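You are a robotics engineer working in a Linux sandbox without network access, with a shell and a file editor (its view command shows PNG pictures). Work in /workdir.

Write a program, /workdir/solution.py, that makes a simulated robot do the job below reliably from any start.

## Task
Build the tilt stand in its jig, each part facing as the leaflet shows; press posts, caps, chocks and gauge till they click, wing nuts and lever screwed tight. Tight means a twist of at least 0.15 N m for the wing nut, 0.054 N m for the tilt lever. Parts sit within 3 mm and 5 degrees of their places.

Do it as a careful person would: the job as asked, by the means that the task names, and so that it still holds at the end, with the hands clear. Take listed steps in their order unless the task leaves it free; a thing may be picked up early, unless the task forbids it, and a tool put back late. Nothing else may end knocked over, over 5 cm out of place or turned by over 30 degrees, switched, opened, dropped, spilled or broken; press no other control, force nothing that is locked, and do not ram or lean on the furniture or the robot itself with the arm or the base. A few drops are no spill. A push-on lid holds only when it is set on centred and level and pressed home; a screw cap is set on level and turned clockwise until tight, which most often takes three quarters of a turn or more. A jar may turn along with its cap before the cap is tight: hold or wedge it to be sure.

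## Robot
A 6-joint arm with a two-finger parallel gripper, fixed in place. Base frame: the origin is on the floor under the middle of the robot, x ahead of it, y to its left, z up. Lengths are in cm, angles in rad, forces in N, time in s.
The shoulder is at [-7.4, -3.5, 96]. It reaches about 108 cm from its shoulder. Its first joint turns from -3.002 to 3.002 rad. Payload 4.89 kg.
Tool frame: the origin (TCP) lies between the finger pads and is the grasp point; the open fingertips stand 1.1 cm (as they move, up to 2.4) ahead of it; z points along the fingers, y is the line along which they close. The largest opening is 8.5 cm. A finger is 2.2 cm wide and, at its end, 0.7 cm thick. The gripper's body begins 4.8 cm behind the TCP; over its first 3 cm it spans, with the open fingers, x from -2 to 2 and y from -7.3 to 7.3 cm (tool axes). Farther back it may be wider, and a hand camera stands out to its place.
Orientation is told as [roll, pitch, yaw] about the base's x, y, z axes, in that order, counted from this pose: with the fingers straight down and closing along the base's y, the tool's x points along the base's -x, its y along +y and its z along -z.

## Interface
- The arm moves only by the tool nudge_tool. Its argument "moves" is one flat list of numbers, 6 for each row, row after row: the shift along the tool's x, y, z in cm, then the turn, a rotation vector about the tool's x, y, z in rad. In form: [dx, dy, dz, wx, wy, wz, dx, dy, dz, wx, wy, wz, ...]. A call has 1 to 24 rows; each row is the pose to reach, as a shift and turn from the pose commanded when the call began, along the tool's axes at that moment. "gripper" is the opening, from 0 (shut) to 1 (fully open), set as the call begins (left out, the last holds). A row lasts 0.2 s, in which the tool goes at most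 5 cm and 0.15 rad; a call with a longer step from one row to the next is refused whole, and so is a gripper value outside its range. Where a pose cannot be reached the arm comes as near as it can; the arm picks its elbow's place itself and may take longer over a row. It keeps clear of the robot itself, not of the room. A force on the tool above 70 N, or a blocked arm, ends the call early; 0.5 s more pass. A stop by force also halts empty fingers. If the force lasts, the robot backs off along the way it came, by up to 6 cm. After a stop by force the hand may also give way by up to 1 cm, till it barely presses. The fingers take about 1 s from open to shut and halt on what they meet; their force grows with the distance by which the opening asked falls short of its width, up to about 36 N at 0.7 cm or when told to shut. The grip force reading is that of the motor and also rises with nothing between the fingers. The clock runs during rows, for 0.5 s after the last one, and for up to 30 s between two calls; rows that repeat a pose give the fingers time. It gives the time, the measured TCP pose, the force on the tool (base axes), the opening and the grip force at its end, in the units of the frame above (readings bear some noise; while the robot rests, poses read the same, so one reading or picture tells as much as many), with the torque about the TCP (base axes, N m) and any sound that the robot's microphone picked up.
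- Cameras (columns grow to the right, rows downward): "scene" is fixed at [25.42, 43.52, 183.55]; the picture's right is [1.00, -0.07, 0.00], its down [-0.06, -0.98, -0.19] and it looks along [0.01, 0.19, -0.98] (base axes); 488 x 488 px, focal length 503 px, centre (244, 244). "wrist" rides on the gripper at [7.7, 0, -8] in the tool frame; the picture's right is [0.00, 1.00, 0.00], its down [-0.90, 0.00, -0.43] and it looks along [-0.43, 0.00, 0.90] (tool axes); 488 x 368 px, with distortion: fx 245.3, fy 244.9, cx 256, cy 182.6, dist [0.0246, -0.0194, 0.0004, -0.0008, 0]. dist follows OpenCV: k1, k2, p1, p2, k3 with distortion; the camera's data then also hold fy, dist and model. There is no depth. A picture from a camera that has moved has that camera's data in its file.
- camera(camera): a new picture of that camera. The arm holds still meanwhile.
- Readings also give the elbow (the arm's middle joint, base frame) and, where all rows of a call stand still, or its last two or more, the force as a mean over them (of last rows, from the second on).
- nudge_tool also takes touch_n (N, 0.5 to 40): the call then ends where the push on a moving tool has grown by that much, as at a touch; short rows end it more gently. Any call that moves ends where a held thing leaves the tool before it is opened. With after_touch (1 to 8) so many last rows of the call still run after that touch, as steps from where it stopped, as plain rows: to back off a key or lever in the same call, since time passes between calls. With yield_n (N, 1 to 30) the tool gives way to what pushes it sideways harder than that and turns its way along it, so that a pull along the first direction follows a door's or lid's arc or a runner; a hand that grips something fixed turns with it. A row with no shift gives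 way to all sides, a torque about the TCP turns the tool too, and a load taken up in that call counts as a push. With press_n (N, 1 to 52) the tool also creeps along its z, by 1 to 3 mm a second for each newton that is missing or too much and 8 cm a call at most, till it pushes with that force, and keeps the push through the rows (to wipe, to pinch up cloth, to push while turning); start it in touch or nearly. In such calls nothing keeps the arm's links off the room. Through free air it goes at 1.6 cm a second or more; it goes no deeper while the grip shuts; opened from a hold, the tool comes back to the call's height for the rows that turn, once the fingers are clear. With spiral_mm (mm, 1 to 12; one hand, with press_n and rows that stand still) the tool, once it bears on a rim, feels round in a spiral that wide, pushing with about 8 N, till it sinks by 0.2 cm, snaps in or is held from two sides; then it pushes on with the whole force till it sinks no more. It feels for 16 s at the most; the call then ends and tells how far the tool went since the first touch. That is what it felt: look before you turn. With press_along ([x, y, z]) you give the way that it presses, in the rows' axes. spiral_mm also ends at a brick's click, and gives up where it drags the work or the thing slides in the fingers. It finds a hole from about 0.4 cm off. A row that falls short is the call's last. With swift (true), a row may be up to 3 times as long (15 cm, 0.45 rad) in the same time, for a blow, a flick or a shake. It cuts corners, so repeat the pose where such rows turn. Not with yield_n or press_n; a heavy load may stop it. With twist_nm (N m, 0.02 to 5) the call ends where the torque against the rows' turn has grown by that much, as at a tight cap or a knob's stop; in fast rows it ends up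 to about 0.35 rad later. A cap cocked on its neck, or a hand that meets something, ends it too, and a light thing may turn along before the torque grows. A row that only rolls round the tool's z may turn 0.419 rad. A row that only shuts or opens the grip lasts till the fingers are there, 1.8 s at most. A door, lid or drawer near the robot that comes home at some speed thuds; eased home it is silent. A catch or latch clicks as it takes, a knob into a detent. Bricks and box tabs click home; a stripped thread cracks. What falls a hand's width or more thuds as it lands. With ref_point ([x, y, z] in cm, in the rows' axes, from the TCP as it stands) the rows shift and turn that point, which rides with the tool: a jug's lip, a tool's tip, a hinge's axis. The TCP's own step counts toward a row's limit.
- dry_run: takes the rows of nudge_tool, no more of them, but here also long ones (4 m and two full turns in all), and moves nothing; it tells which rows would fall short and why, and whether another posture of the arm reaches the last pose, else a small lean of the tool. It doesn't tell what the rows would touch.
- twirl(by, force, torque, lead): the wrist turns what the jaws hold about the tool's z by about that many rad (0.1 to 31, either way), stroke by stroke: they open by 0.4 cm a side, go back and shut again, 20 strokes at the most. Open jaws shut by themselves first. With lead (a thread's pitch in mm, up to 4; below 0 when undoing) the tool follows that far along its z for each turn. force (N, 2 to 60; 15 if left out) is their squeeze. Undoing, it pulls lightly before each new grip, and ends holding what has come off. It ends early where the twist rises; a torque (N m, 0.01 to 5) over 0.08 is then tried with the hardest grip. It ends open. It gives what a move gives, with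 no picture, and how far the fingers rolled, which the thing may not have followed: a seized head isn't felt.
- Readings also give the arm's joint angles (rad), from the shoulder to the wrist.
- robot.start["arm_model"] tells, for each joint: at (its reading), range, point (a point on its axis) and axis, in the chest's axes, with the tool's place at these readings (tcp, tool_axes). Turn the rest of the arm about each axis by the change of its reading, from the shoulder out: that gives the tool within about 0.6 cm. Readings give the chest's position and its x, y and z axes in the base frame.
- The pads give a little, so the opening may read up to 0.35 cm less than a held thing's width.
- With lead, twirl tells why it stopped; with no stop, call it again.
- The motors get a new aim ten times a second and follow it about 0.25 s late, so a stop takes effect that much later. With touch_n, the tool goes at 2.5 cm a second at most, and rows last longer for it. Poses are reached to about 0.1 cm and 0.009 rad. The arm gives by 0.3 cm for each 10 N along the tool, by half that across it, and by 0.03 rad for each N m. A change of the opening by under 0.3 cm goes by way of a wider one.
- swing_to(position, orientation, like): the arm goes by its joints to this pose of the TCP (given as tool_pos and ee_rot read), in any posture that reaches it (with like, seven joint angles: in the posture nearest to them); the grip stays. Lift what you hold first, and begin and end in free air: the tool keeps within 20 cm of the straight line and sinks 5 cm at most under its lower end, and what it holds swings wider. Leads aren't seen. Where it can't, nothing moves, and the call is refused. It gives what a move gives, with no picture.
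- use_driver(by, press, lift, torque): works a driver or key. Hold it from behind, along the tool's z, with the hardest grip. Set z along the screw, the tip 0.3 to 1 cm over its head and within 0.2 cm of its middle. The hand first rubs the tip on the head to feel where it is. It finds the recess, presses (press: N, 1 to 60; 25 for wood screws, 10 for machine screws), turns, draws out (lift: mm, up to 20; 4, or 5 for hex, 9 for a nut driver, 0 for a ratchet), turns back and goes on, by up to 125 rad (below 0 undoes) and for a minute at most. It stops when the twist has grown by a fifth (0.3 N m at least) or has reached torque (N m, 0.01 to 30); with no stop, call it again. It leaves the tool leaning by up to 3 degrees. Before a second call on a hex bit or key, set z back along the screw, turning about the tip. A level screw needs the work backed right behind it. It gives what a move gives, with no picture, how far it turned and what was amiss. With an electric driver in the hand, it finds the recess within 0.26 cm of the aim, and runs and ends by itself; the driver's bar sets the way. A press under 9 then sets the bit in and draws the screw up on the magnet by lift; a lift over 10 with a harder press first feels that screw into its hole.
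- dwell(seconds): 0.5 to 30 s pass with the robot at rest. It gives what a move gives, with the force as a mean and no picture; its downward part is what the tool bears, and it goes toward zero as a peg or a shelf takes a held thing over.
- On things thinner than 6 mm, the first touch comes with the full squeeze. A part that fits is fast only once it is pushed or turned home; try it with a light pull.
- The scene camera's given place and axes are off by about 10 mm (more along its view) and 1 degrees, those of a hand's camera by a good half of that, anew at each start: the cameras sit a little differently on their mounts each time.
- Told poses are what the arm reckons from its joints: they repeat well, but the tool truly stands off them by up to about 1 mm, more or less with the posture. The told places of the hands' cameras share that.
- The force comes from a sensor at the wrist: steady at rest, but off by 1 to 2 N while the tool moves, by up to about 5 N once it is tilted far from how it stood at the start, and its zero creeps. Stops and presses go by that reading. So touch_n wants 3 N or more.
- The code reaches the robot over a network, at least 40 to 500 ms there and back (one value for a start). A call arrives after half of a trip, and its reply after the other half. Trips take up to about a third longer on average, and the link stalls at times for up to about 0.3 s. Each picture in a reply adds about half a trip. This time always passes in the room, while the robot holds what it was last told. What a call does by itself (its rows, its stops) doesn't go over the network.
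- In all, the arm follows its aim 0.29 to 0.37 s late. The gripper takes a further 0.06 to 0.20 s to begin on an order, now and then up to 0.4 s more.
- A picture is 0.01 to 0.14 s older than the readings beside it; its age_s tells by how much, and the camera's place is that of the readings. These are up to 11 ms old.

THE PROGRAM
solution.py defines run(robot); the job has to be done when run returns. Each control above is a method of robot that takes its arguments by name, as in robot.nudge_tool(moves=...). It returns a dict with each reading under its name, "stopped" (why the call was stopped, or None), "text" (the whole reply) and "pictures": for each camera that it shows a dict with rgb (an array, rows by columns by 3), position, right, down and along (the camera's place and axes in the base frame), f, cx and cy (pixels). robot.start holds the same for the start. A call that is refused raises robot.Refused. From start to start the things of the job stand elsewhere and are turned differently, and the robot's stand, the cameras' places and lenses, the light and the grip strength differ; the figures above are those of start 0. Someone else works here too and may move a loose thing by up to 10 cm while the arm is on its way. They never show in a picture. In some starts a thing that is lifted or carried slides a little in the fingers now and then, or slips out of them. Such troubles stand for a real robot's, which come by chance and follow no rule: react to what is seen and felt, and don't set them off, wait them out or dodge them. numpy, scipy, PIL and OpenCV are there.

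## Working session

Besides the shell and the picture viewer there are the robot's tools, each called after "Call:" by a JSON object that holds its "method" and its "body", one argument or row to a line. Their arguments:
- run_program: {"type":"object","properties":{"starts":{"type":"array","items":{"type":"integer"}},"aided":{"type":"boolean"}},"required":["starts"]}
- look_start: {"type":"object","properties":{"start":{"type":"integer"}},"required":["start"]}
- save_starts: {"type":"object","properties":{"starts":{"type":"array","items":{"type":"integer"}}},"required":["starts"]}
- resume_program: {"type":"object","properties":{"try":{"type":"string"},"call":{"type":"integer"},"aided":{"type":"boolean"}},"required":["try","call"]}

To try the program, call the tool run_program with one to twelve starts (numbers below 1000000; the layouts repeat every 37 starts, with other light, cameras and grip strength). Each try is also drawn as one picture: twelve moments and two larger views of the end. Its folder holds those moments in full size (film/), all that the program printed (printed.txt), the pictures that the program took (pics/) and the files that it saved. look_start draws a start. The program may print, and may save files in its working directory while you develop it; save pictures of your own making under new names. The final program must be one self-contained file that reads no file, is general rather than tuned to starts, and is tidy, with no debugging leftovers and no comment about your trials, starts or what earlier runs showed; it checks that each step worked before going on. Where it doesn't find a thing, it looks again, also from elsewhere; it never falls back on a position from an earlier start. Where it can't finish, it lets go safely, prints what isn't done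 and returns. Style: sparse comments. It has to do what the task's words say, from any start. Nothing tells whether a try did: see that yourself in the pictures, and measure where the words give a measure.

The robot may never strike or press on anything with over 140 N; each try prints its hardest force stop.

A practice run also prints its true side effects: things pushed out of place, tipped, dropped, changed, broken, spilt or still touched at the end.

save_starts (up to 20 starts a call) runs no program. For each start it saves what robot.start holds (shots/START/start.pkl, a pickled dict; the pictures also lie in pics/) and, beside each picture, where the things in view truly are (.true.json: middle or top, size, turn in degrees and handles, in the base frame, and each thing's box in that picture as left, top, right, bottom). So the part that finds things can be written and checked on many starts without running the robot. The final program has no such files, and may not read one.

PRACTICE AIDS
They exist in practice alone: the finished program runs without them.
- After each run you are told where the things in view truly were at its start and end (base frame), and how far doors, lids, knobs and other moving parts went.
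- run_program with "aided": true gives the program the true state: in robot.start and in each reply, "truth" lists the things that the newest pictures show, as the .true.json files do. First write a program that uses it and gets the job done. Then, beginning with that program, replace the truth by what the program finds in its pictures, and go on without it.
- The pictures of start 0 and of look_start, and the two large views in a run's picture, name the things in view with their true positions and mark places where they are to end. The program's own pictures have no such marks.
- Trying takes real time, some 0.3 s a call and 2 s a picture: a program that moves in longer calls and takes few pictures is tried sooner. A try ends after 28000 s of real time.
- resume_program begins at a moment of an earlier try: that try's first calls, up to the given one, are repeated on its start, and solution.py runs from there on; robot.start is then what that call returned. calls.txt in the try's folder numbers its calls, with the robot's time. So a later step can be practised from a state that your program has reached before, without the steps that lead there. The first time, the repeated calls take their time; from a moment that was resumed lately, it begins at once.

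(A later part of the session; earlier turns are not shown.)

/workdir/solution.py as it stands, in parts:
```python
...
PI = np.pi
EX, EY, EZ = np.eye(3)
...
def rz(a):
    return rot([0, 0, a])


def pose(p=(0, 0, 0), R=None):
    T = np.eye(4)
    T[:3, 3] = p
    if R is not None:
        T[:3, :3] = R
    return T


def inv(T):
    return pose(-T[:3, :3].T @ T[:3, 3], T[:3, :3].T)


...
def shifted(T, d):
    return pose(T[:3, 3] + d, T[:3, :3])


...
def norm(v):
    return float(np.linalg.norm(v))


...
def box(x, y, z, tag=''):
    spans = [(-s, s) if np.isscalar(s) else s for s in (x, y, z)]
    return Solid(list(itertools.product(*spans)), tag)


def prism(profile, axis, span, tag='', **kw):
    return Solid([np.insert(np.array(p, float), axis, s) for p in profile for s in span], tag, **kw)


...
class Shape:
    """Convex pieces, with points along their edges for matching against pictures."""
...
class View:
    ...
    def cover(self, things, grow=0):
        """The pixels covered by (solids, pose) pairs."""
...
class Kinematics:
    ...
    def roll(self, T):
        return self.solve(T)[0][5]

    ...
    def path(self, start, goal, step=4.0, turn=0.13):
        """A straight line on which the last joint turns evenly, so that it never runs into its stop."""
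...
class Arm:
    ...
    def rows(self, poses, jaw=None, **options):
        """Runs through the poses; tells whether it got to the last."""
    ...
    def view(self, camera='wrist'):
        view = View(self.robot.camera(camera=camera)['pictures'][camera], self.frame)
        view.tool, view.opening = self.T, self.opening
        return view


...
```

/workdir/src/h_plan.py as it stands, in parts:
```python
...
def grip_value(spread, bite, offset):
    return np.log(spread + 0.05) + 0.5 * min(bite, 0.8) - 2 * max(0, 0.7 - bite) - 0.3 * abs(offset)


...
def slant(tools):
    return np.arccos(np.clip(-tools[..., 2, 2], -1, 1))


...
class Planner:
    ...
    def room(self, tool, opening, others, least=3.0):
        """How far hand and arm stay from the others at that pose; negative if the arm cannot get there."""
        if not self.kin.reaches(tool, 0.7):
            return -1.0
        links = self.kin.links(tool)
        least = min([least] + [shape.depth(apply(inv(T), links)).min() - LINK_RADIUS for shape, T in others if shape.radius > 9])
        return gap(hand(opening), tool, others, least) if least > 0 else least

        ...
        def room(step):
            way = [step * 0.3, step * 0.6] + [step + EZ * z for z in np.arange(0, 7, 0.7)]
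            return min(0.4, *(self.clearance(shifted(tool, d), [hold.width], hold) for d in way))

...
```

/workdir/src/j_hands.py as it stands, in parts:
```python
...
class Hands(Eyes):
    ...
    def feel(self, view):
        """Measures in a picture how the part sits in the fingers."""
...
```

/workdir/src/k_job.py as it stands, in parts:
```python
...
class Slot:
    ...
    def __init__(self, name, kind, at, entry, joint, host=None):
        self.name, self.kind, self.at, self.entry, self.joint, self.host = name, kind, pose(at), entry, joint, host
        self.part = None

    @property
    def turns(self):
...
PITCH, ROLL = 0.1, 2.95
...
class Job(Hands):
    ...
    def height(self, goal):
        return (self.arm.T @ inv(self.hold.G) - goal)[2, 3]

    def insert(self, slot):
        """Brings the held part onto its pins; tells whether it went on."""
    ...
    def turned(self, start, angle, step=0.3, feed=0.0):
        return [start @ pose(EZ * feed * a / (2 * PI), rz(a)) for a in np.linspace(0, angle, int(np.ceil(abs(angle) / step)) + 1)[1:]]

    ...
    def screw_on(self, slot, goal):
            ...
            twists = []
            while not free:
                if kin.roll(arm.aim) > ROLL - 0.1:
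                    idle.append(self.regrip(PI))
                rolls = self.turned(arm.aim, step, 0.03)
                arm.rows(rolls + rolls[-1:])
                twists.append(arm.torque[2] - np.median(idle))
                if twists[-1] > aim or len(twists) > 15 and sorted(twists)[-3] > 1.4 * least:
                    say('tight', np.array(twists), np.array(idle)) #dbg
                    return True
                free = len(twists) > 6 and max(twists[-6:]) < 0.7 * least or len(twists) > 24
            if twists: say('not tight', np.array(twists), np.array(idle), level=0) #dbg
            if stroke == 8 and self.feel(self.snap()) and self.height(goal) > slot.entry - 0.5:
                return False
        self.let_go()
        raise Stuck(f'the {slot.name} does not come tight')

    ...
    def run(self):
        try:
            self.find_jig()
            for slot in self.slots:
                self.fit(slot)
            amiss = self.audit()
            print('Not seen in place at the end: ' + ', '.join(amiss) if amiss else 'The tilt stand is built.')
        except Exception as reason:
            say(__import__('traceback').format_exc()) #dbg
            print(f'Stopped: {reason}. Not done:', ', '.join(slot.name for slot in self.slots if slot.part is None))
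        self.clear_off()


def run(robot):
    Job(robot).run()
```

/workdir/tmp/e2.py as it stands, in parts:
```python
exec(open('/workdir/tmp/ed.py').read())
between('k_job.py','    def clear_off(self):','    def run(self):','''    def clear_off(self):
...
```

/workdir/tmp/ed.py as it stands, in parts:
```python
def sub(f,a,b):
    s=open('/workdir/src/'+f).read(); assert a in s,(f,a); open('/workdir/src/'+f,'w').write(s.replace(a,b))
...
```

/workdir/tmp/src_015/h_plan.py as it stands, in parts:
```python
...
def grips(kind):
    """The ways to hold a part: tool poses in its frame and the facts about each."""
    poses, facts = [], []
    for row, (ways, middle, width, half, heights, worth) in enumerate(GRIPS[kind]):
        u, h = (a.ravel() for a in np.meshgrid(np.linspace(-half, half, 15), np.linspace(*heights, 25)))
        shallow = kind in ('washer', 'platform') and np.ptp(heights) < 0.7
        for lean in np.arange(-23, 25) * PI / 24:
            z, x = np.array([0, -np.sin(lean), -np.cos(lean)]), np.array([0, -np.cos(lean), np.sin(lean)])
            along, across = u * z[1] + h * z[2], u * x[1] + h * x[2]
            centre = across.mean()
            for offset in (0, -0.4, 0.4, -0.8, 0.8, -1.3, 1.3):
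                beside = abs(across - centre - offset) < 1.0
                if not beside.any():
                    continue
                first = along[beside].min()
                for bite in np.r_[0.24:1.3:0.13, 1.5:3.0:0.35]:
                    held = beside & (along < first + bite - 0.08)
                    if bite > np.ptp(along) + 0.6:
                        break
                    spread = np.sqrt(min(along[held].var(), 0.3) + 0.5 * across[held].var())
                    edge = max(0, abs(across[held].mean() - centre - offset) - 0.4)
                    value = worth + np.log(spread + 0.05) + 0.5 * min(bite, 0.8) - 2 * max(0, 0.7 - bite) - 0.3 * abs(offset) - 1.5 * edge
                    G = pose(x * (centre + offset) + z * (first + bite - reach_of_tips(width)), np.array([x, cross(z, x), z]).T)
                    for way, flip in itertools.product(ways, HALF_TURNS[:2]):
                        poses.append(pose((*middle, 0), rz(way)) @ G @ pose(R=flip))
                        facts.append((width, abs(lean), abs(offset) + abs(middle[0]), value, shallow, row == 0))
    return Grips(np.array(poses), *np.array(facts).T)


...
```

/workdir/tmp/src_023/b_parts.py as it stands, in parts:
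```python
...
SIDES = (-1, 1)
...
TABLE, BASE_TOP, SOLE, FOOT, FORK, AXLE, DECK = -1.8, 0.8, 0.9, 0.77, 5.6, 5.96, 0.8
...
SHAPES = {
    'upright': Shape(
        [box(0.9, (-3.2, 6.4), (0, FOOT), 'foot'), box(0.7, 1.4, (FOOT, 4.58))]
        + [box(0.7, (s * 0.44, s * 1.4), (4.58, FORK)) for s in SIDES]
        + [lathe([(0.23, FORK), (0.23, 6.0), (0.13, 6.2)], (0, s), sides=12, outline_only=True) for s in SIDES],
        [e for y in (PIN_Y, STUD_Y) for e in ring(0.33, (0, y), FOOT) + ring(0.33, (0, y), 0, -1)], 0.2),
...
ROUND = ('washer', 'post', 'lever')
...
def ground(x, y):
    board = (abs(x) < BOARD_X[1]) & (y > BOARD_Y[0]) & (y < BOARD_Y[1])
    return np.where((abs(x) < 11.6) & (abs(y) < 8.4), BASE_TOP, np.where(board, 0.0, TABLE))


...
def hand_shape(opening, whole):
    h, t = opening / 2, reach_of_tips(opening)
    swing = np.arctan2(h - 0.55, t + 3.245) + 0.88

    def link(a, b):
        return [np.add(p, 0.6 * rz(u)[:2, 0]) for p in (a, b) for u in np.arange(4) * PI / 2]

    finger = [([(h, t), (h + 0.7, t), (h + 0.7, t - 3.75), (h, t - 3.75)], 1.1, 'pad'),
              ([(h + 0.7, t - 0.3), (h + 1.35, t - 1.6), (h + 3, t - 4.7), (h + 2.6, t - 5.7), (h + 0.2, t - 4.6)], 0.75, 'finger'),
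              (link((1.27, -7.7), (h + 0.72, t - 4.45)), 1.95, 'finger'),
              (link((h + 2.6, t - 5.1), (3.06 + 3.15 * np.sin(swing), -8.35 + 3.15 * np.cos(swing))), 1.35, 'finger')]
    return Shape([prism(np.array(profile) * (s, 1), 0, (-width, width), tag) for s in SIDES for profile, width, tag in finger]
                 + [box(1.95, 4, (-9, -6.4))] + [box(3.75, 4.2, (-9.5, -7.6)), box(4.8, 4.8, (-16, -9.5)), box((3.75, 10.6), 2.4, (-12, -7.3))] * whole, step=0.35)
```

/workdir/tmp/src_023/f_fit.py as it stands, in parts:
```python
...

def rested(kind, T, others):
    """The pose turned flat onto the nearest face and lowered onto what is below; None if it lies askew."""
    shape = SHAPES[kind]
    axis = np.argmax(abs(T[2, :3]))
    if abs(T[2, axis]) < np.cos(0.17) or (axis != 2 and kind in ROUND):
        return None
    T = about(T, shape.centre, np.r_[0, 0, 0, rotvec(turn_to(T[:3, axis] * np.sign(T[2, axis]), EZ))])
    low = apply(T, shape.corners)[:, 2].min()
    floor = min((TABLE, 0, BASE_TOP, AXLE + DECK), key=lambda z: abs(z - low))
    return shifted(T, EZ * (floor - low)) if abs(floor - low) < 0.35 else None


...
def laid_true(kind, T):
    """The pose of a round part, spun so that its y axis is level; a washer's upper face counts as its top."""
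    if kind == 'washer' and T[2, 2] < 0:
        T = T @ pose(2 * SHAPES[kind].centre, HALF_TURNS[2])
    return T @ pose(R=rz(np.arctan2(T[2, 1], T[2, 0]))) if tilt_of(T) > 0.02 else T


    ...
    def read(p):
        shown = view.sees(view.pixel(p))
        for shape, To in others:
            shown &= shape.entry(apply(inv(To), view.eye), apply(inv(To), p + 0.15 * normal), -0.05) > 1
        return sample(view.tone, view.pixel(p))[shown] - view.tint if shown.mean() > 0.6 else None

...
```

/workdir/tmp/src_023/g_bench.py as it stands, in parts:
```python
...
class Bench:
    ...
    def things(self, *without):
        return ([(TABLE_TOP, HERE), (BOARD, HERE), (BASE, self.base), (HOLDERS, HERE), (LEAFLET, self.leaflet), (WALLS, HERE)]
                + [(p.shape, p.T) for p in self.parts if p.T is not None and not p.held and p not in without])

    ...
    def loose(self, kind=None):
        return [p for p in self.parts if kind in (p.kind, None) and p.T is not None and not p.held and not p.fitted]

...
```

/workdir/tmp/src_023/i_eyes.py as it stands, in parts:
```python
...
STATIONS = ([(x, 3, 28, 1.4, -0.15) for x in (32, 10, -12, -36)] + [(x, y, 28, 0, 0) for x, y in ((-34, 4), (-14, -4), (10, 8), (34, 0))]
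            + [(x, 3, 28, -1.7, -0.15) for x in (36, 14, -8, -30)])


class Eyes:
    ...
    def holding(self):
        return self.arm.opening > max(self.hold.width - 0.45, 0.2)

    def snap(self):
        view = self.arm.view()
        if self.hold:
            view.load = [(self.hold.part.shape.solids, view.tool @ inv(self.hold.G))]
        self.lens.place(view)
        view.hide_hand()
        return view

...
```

View /workdir/tmp/leaf3.png

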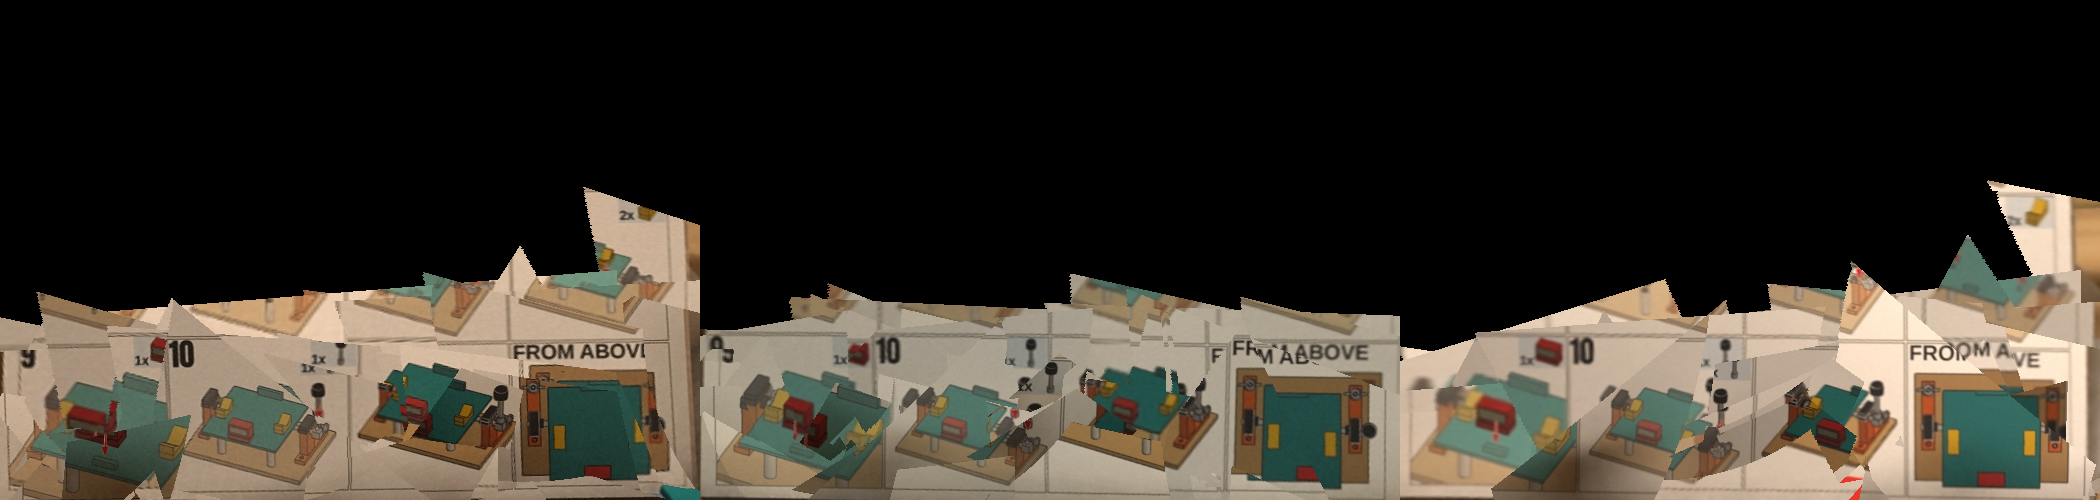

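```bash
cd /workdir && sed -n 1,12p runs/024_start124/calls.txt | cut -c1-220; sed -n 640,656p runs/024_start124/calls.txt | cut -c1-220; ls runs/024_start124/pics | wc -l; ls runs/024_start124/pics | grep -c true; awk 'length>132 {print FILENAME":"FNR": "$0}' src/[a-w]_*.py | grep -v '#dbg'
```

```text
1 0.1 s camera
2 4.1 s nudge_tool
3 4.3 s camera
4 6.7 s nudge_tool
5 6.8 s camera
6 8.8 s nudge_tool
7 8.9 s camera
8 10.9 s nudge_tool
9 11.1 s camera
10 13.0 s nudge_tool
11 13.2 s camera
12 15.6 s nudge_tool
640 1152.2 s nudge_tool
641 1153.7 s nudge_tool
642 1155.1 s nudge_tool
643 1156.6 s nudge_tool
644 1158.0 s nudge_tool
645 1159.5 s nudge_tool
646 1160.9 s nudge_tool
647 1162.2 s nudge_tool
648 1164.0 s nudge_tool
649 1164.2 s camera
650 1166.6 s nudge_tool
651 1166.8 s camera
652 1169.8 s nudge_tool
653 1169.9 s camera
654 1172.9 s nudge_tool
655 1173.0 s camera
656 1174.8 s nudge_tool
260
0
src/b_parts.py:64: WALLS = Shape([box((59, 99), (-19, 60), (TABLE, 12)), box((-99, -62), (-19, 60), (TABLE, 60)), box(99, (44, 60), (TABLE, 60))], step=200)
src/b_parts.py:71: KIT = ['platform', 'upright', 'upright', 'gauge', 'chock', 'chock', 'washer', 'washer', 'post', 'post', 'lever', 'cap', 'cap', 'nut', 'nut']
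src/b_parts.py:112:                  + [box(1.95, 4, (-9, -6.4))] + [box(3.75, 4.2, (-9.5, -7.6)), box(4.8, 4.8, (-16, -9.5)), box((3.75, 10.6), 2.4, (-12, -7.3))] * whole, step=0.35)
src/e_jig.py:53:         sigma = np.r_[3, 3, 0.01 if height_known else 3, 0.001, 0.001, 0.05, 1, 1, 1.5, 0.02, 0.02, 0.02, 0.005, ([0.03] * 3 + [0.0012] * 3) * len(views)]
src/f_fit.py:68:     ups = np.vstack([EZ, EX, EY, -EZ, -EX, -EY, np.c_[np.cos(2.4 * k), np.sin(2.4 * k), 0 * k] * np.sqrt(1 - z * z)[:, None] + np.outer(z, EZ)])
src/f_fit.py:115:         templates = sparse.csr_matrix((weight.astype(np.float32), (o, (way * (2 * size + 1) + row) * (2 * size + 1) + col)), (len(turns), len(windows)))
src/f_fit.py:165:                 hidden = [other.entry(apply(inv(To), view.eye), apply(inv(To), ends)) < 1 for other, To in others if other in SHAPES.values()]
src/f_fit.py:283:             readings.append((norm(lower.mean(0)) if name == 'slot' else lower[:, layer].min(), max(b[:, layer].std() for b in beside)))
src/f_fit.py:301:     rivals = [s for s, U in zip(scores, options) if (inv(U) @ options[best])[2, 2] < 0.9 or (kind == 'gauge' and U is not options[best])]
src/g_bench.py:71:         sheet = np.array([(x, y, 0) for x in across for y in (0.5, 2, 4, 7)] + [(x, y, 0) for x in (-20.5, 20.5) for y in range(1, 14)])
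src/g_bench.py:77:             whites.append(cv2.GaussianBlur(((abs(red + yellow - 0.48) < 0.2) & (light > -0.2) & view.free).astype(np.float32), (0, 0), 2))
src/g_bench.py:90:         known = [([s for s in shape.solids if s.tag not in ('table', 'board', 'base', 'plate')], T) for shape, T in self.things() if shape is not WALLS]
src/g_bench.py:92:         same_hue = [(p.shape.solids, p.T) for p in self.parts if p.T is not None and (p.kind == kind or {p.kind, kind} == {'upright', 'gauge'})]
src/g_bench.py:93:         shadows = [(p.shape.solids[:1], shifted(p.T, (x, -0.3, -p.T[2, 3] - 0.5))) for p in self.loose('platform') for x in (-0.5, 0.5)]
src/g_bench.py:101:             for usable, where in ((free & ~view.cover(decks + shadows, 2), ~on_deck), (free & ~ndimage.binary_dilation(~view.cover(decks), iterations=3), on_deck)):
src/h_plan.py:51:                     value = worth + grip_value(spread, bite, offset) - 1.5 * max(0, abs(across[held].mean() - centre - offset) - 0.4)
src/h_plan.py:75:                 value = grip_value(spread, bite, offset) - 1.5 * edge - 3 * skew - 12 * abs(lean) * max(0, 0.7 - bite) - (0.5 if k % 10 else 0.2)
src/i_eyes.py:10: STATIONS = ([(x, 3, 28, 1.4, -0.15) for x in (32, 10, -12, -36)] + [(x, y, 28, 0, 0) for x, y in ((-34, 4), (-14, -4), (10, 8), (34, 0))]
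src/i_eyes.py:136:             part.T = shifted(laid_true(kind, part.T) if kind in ROUND else part.T, EZ * np.clip((np.minimum(ground(x, y), 0) - z).max(), 0, 0.1))
src/i_eyes.py:143:         for stations in ([], STATIONS, [(x + 8 * np.sign(x), y + 5 * side, 24, yaw, tilt) for side in SIDES for x, y, _, yaw, tilt in STATIONS]):
src/j_hands.py:127:             slid = max(itertools.starmap(fit, itertools.product((0, 0.2, 0.45, 0.7, 1.0), (0, -0.1, 0.1, -0.2, 0.2))), key=lambda r: r[0])
src/k_job.py:100:             part = min(bench.loose(slot.kind), key=lambda p: tilt_of(p.T) + p.setbacks + 0.01 * norm(p.centre - seat) - 10 * bench.in_the_way(p))
src/k_job.py:150:             if self.plan.room(shifted(tool, EZ * 0.2), hold.width, self.bench.things(), 0.1) < 0 or slot.joint == 'screw' and slant(tool) > 0.07:
src/k_job.py:184:         return arm.clicks > clicks or self.holding() and self.height(goal) < 0.15 and self.feel(self.snap()) and self.height(goal) < 0.15
src/k_job.py:187:         return [start @ pose(EZ * feed * a / (2 * PI), rz(a)) for a in np.linspace(0, angle, int(np.ceil(abs(angle) / step)) + 1)[1:]]
src/k_job.py:218:             free = arm.rows(self.turned(arm.aim, ROLL - kin.roll(arm.aim), feed=PITCH * (self.height(goal) > -0.25)), twist_nm=0.75 * least + 0.005)
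```

```bash
cd /workdir && grep -h " tight " runs/024_*/notes.txt | grep -v "not tight" | cut -c1-170
```

```text
227 t426 tight [0.17 0.21 0.27 0.27 0.33 0.39 0.45] [0.03 -0 0.03 -0 0.01 0.02 0.02]
278 t553 tight [0.15 0.17 0.24 0.35 0.3 0.39 0.44] [0.02 0.02 0.01 0.01 0.02 0.01 0.01]
646 t1161 tight [0.05 0.06 0.07 0.1 0.08 0.08 0.09 0.2] [0.03 0.02 0.01 0.02 0.01]
193 t389 tight [0.1 0.14 0.18 0.22 0.28 0.36 0.39 0.46] [-0.01 -0.02 -0.01 0 -0.03 -0.02 -0.01]
246 t518 tight [0.1 0.16 0.18 0.26 0.28 0.34 0.41] [-0 -0.01 -0.01 -0.01 -0.03 -0 -0]
548 t1058 tight [0.1 0.09 0.1 0.12 0.54] [-0 0.01 -0.02 0 -0.01]
222 t392 tight [0.13 0.16 0.21 0.28 0.34 0.39 0.44] [0.02 0.01 0.02 0.02 0.01 0.02 0.03]
321 t587 tight [0.13 0.18 0.22 0.28 0.32 0.38 0.42] [0.02 0.03 0.02 0.02 0.02 0.02 0.02]
589 t1016 tight [0.08 0.08 0.09 0.1 0.09 0.39] [0.01 -0.01 -0.01 -0.02 0]
191 t376 tight [0.15 0.21 0.23 0.35 0.36 0.39 0.5] [-0.01 0.02 -0 -0 0.02 0.02 -0]
246 t512 tight [0.14 0.2 0.22 0.29 0.34 0.44] [0.02 0.02 0.02 0.01 0.02 -0 -0]
533 t1007 tight [0.06 0.08 0.05 0.1 0.11 0.12 0.34] [-0 0.01 0.01 0.01 0.01]
192 t368 tight [0.09 0.15 0.15 0.2 0.25 0.31 0.38 0.4] [0 0.01 0 0 0 0.03 -0]
249 t499 tight [0.11 0.13 0.17 0.19 0.25 0.3 0.37 0.41] [0.01 0.02 0.02 0.01 0 -0 -0]
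530 t975 tight [0.06 0.07 0.09 0.09 0.09 0.1 0.19] [-0.01 0 -0.01 -0.02 -0]
192 t364 tight [0.14 0.2 0.22 0.3 0.32 0.41] [-0.01 -0 -0 -0.01 -0.01 -0 0.01]
245 t488 tight [0.13 0.18 0.2 0.27 0.3 0.35 0.43] [0.01 0.01 0.01 0.01 0.01 0 0.01]
564 t1032 tight [0.07 0.03 0.1 0.1 0.08 0.29] [-0.01 -0.01 -0.01 0 0.01]
196 t388 tight [0.18 0.22 0.26 0.31 0.38 0.43] [-0.02 -0.02 -0.02 -0.03 -0.01 -0.01 -0.02]
249 t518 tight [0.13 0.19 0.22 0.28 0.33 0.39 0.42] [0.01 -0.01 0.01 -0 -0 -0.02 -0.02]
553 t1056 tight [0.08 0.1 0.1 0.1 0.3] [-0.01 -0.01 -0.01 -0.01 -0.02]
198 t440 tight [0.14 0.17 0.2 0.26 0.33 0.35 0.38 0.43] [0.02 0 0 -0.01 -0.01 0 -0.02]
248 t577 tight [0.13 0.17 0.21 0.28 0.34 0.36 0.41] [0.01 0 0.02 -0 0 0.01 0]
577 t1248 tight [0.08 0.1 0.1 0.12 0.3] [0.01 0.01 -0.01 0.01 0.01]
210 t450 tight [0.16 0.2 0.25 0.28 0.34 0.38 0.45] [-0 -0 0.02 -0 -0.01 -0 0.02]
279 t636 tight [0.12 0.16 0.21 0.24 0.29 0.38 0.4] [0.01 0 0.01 -0 -0 0.01 0.01]
558 t1204 tight [0.05 0.07 0.08 0.09 0.09 0.1 0.26] [-0.01 -0.02 0 -0.02 -0.02]
187 t340 tight [0.18 0.24 0.3 0.33 0.38 0.48] [0.02 0.01 0.03 0.03 0.01 0.02 0.03]
241 t471 tight [0.15 0.18 0.21 0.26 0.32 0.36 0.42] [0.04 0.02 -0.01 0.03 0 -0.01 -0]
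500 t904 tight [0.07 0.09 0.12 0.11 0.11 0.39] [0.03 0.02 0.04 0.05 0.03]
205 t459 tight [0.15 0.24 0.3 0.27 0.36 0.37 0.45] [-0.01 0.01 0.01 0.01 0.01 0.02 0]
260 t608 tight [0.11 0.16 0.18 0.25 0.29 0.34 0.4 0.46] [0.01 0 0.01 0.01 0.01 0.02 0]
563 t1231 tight [0.06 0.07 0.09 0.09 0.1 0.17] [-0.02 -0.04 -0.02 -0.02 -0.02]
201 t449 tight [0.12 0.16 0.19 0.26 0.31 0.41] [0.03 0.01 0.02 0.02 0.02 0.03 0.03]
270 t616 tight [0.16 0.2 0.24 0.29 0.32 0.4 0.52] [0.01 0.03 0.03 0.02 0.02 0.02 0.02]
552 t1161 tight [0.04 0.06 0.06 0.08 0.07 0.09 0.26] [0.02 0.03 -0 0.03 0.03]
```

```bash
cd /workdir && cp -r src tmp/src_024 && cat > tmp/e3.py <<'E'
exec(open('/workdir/tmp/ed.py').read())
sub('b_parts.py','''WALLS = Shape([box((59, 99), (-19, 60), (TABLE, 12)), box((-99, -62), (-19, 60), (TABLE, 60)), box(99, (44, 60), (TABLE, 60))], step=200)''',
'''WALLS = Shape([box((59, 99), (-19, 60), (TABLE, 12)), box((-99, -62), (-19, 60), (TABLE, 60)),
               box(99, (44, 60), (TABLE, 60))], step=200)''')
sub('b_parts.py','''KIT = ['platform', 'upright', 'upright', 'gauge', 'chock', 'chock', 'washer', 'washer', 'post', 'post', 'lever', 'cap', 'cap', 'nut', 'nut']''',
'''KIT = ['platform', 'upright', 'upright', 'gauge', 'chock', 'chock', 'washer', 'washer', 'post', 'post', 'lever',
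       'cap', 'cap', 'nut', 'nut']''')
sub('b_parts.py','''    return Shape([prism(np.array(profile) * (s, 1), 0, (-width, width), tag) for s in SIDES for profile, width, tag in finger]
                 + [box(1.95, 4, (-9, -6.4))] + [box(3.75, 4.2, (-9.5, -7.6)), box(4.8, 4.8, (-16, -9.5)), box((3.75, 10.6), 2.4, (-12, -7.3))] * whole, step=0.35)''',
'''    jaws = [prism(np.array(profile) * (s, 1), 0, (-width, width), tag) for s in SIDES for profile, width, tag in finger]
    body = [box(3.75, 4.2, (-9.5, -7.6)), box(4.8, 4.8, (-16, -9.5)), box((3.75, 10.6), 2.4, (-12, -7.3))]
    return Shape(jaws + [box(1.95, 4, (-9, -6.4))] + body * whole, step=0.35)''')
sub('e_jig.py','''        sigma = np.r_[3, 3, 0.01 if height_known else 3, 0.001, 0.001, 0.05, 1, 1, 1.5, 0.02, 0.02, 0.02, 0.005, ([0.03] * 3 + [0.0012] * 3) * len(views)]''',
'''        sigma = np.r_[3, 3, 0.01 if height_known else 3, 0.001, 0.001, 0.05,
                      1, 1, 1.5, 0.02, 0.02, 0.02, 0.005,
                      ([0.03] * 3 + [0.0012] * 3) * len(views)]''')
sub('f_fit.py','''    ups = np.vstack([EZ, EX, EY, -EZ, -EX, -EY, np.c_[np.cos(2.4 * k), np.sin(2.4 * k), 0 * k] * np.sqrt(1 - z * z)[:, None] + np.outer(z, EZ)])''',
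'''    r = np.sqrt(1 - z * z)
    ups = np.vstack([EZ, EX, EY, -EZ, -EX, -EY, np.c_[r * np.cos(2.4 * k), r * np.sin(2.4 * k), z]])''')
sub('f_fit.py','''        templates = sparse.csr_matrix((weight.astype(np.float32), (o, (way * (2 * size + 1) + row) * (2 * size + 1) + col)), (len(turns), len(windows)))''',
'''        window = (way * (2 * size + 1) + row) * (2 * size + 1) + col
        templates = sparse.csr_matrix((weight.astype(np.float32), (o, window)), (len(turns), len(windows)))''')
sub('f_fit.py','''< 1 for other, To in others if other in SHAPES.values()]''','''< 1
                          for other, To in others if other in SHAPES.values()]''')
sub('f_fit.py','''            readings.append((norm(lower.mean(0)) if name == 'slot' else lower[:, layer].min(), max(b[:, layer].std() for b in beside)))''',
'''            seen = norm(lower.mean(0)) if name == 'slot' else lower[:, layer].min()
            readings.append((seen, max(b[:, layer].std() for b in beside)))''')
sub('f_fit.py','''zip(scores, options) if (inv(U) @ options[best])[2, 2] < 0.9''','''zip(scores, options)
              if (inv(U) @ options[best])[2, 2] < 0.9''')
sub('f_fit.py','def rested(kind, T, others):','def rested(kind, T):')
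sub('f_fit.py','rested(kind, T, others)','rested(kind, T)')
sub('g_bench.py','''for y in (0.5, 2, 4, 7)] + [(x, y, 0)''','''for y in (0.5, 2, 4, 7)]
                         + [(x, y, 0)''')
sub('g_bench.py','''            whites.append(cv2.GaussianBlur(((abs(red + yellow - 0.48) < 0.2) & (light > -0.2) & view.free).astype(np.float32), (0, 0), 2))''',
'''            white = (abs(red + yellow - 0.48) < 0.2) & (light > -0.2) & view.free
            whites.append(cv2.GaussianBlur(white.astype(np.float32), (0, 0), 2))''')
sub('g_bench.py',''''plate')], T) for shape, T in self.things()''',''''plate')], T)
                 for shape, T in self.things()''')
sub('g_bench.py','''for p in self.parts if p.T is not None and (p.kind == kind or''','''for p in self.parts
                    if p.T is not None and (p.kind == kind or''')
sub('g_bench.py','''- 0.5))) for p in self.loose('platform')''','''- 0.5)))
                   for p in self.loose('platform')''')
sub('g_bench.py','''            for usable, where in ((free & ~view.cover(decks + shadows, 2), ~on_deck), (free & ~ndimage.binary_dilation(~view.cover(decks), iterations=3), on_deck)):''',
'''            beside, within = ~view.cover(decks + shadows, 2), ~ndimage.binary_dilation(~view.cover(decks), iterations=3)
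            for usable, where in ((free & beside, ~on_deck), (free & within, on_deck)):''')
sub('h_plan.py','''                    value = worth + grip_value(spread, bite, offset) - 1.5 * max(0, abs(across[held].mean() - centre - offset) - 0.4)''',
'''                    edge = max(0, abs(across[held].mean() - centre - offset) - 0.4)
                    value = worth + grip_value(spread, bite, offset) - 1.5 * edge''')
sub('h_plan.py','''                value = grip_value(spread, bite, offset) - 1.5 * edge - 3 * skew - 12 * abs(lean) * max(0, 0.7 - bite) - (0.5 if k % 10 else 0.2)''',
'''                value = (grip_value(spread, bite, offset) - 1.5 * edge - 3 * skew - 12 * abs(lean) * max(0, 0.7 - bite)
                         - (0.5 if k % 10 else 0.2))''')
sub('i_eyes.py','''-12, -36)] + [(x, y, 28''','''-12, -36)]
            + [(x, y, 28''')
sub('i_eyes.py','''(36, 14, -8, -30)])
''','''(36, 14, -8, -30)])
OTHER_STATIONS = [(x + 8 * np.sign(x), y + 5 * side, 24, yaw, tilt) for side in SIDES for x, y, _, yaw, tilt in STATIONS]
''')
sub('i_eyes.py','''([], STATIONS, [(x + 8 * np.sign(x), y + 5 * side, 24, yaw, tilt) for side in SIDES for x, y, _, yaw, tilt in STATIONS]):''','''([], STATIONS, OTHER_STATIONS):''')
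sub('i_eyes.py','''            part.T = shifted(laid_true(kind, part.T) if kind in ROUND else part.T, EZ * np.clip((np.minimum(ground(x, y), 0) - z).max(), 0, 0.1))''',
'''            sunk = np.clip((np.minimum(ground(x, y), 0) - z).max(), 0, 0.1)
            part.T = shifted(laid_true(kind, part.T) if kind in ROUND else part.T, EZ * sunk)''')
sub('j_hands.py','''            slid = max(itertools.starmap(fit, itertools.product((0, 0.2, 0.45, 0.7, 1.0), (0, -0.1, 0.1, -0.2, 0.2))), key=lambda r: r[0])''',
'''            slides = itertools.product((0, 0.2, 0.45, 0.7, 1.0), (0, -0.1, 0.1, -0.2, 0.2))
            slid = max(itertools.starmap(fit, slides), key=lambda r: r[0])''')
sub('k_job.py','''            part = min(bench.loose(slot.kind), key=''','''            part = min(bench.loose(slot.kind),
                       key=''')
sub('k_job.py','''            if self.plan.room(shifted(tool, EZ * 0.2), hold.width, self.bench.things(), 0.1) < 0 or slot.joint == 'screw' and slant(tool) > 0.07:''',
'''            room = self.plan.room(shifted(tool, EZ * 0.2), hold.width, self.bench.things(), 0.1)
            if room < 0 or slot.joint == 'screw' and slant(tool) > 0.07:''')
sub('k_job.py','''        return arm.clicks > clicks or self.holding() and self.height(goal) < 0.15 and self.feel(self.snap()) and self.height(goal) < 0.15''',
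'''        if arm.clicks > clicks:
            return True
        return self.holding() and self.height(goal) < 0.15 and self.feel(self.snap()) and self.height(goal) < 0.15''')
sub('k_job.py','''        return [start @ pose(EZ * feed * a / (2 * PI), rz(a)) for a in np.linspace(0, angle, int(np.ceil(abs(angle) / step)) + 1)[1:]]''',
'''        angles = np.linspace(0, angle, int(np.ceil(abs(angle) / step)) + 1)[1:]
        return [start @ pose(EZ * feed * a / (2 * PI), rz(a)) for a in angles]''')
sub('k_job.py','''            free = arm.rows(self.turned(arm.aim, ROLL - kin.roll(arm.aim), feed=PITCH * (self.height(goal) > -0.25)), twist_nm=0.75 * least + 0.005)''',
'''            feed = PITCH * (self.height(goal) > -0.25)
            free = arm.rows(self.turned(arm.aim, ROLL - kin.roll(arm.aim), feed=feed), twist_nm=0.75 * least + 0.005)''')
sub('k_job.py','''        self.part = None

''','''        self.part = self.twist = None

''')
sub('k_job.py','''np.array(idle)) #dbg
                    return True
''','''np.array(idle)) #dbg
                    slot.twist = max(twists)
                    return True
''')
sub('k_job.py','''else 'The tilt stand is built.')
''','''else 'The tilt stand is built.')
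            print(f'Clicks: {self.arm.clicks}. Twists:', ', '.join(f'{s.name} {s.twist:.2f} N m' for s in self.slots if s.twist))
''')
E
python3 tmp/e3.py && ./build.sh final && python3 tmp/lint.py && sed -n 14,26p solution.py && cat > tmp/t_same.py <<'E'
import glob,numpy as np,pickle
def load(d):
    g={}
    for f in sorted(glob.glob(d+'/[a-w]_*.py')): exec(compile(open(f).read(),f,'exec'),g)
    return g
A,B=load('/workdir/tmp/src_024'),load('/workdir/src')
for k in A['SHAPES']:
    assert np.allclose(A['attitudes'](k),B['attitudes'](k)),k
    for a,b in zip(A['grips'](k),B['grips'](k)): assert np.allclose(a,b)
assert np.allclose(A['hand'](3).hull,B['hand'](3).hull) and np.allclose(A['fingers'](3).hull,B['fingers'](3).hull)
print('same')
E
python3 tmp/t_same.py; cat > tmp/t_replay.py <<'E'
import sys,pickle,numpy as np,time
sys.path.insert(0,'/workdir'); import solution
L=pickle.load(open(f'/workdir/runs/{sys.argv[1]}/log.pkl','rb'))
class R:
    class Refused(Exception): pass
    start=L[0][1]; i=1; worst=0
    def __getattr__(s,name):
        def f(**kw):
            t,o=L[R.i]; R.i+=1
            assert (name=='camera')==t.startswith('cam:'),(name,t,R.i)
            if name=='nudge_tool': R.worst=max(R.worst,np.abs(np.subtract(kw['moves'],o['_kw']['moves'])).max())
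            return o
        return f
solution.run(R()); print(R.i,len(L),R.worst)
E
python3 tmp/t_replay.py 024_start132
```

```text
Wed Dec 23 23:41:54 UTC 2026
unused global _
unused global _
longest [(126, 1044), (126, 1413), (127, 541), (127, 996), (127, 1122), (127, 1845), (127, 2098), (128, 801), (128, 1249), (128, 1513), (129, 249), (129, 280), (129, 954), (129, 1207), (129, 1343), (129, 1777), (129, 2120), (130, 506), (130, 797), (130, 1915), (131, 1573), (132, 319), (132, 799), (132, 1585), (132, 1631)]
comments 33 docstrings 107
from scipy.spatial import ConvexHull
from scipy.spatial.transform import Rotation

PI = np.pi
EX, EY, EZ = np.eye(3)
DOWN = np.diag([-1.0, 1.0, -1.0])


# ---------------------------------------------------------------- geometry

def rot(v):
    return cv2.Rodrigues(np.asarray(v, float))[0]

same
The tilt stand is built.
Clicks: 7. Twists: left wing nut 0.45 N m, right wing nut 0.40 N m, lever 0.26 N m
569 569 0
```

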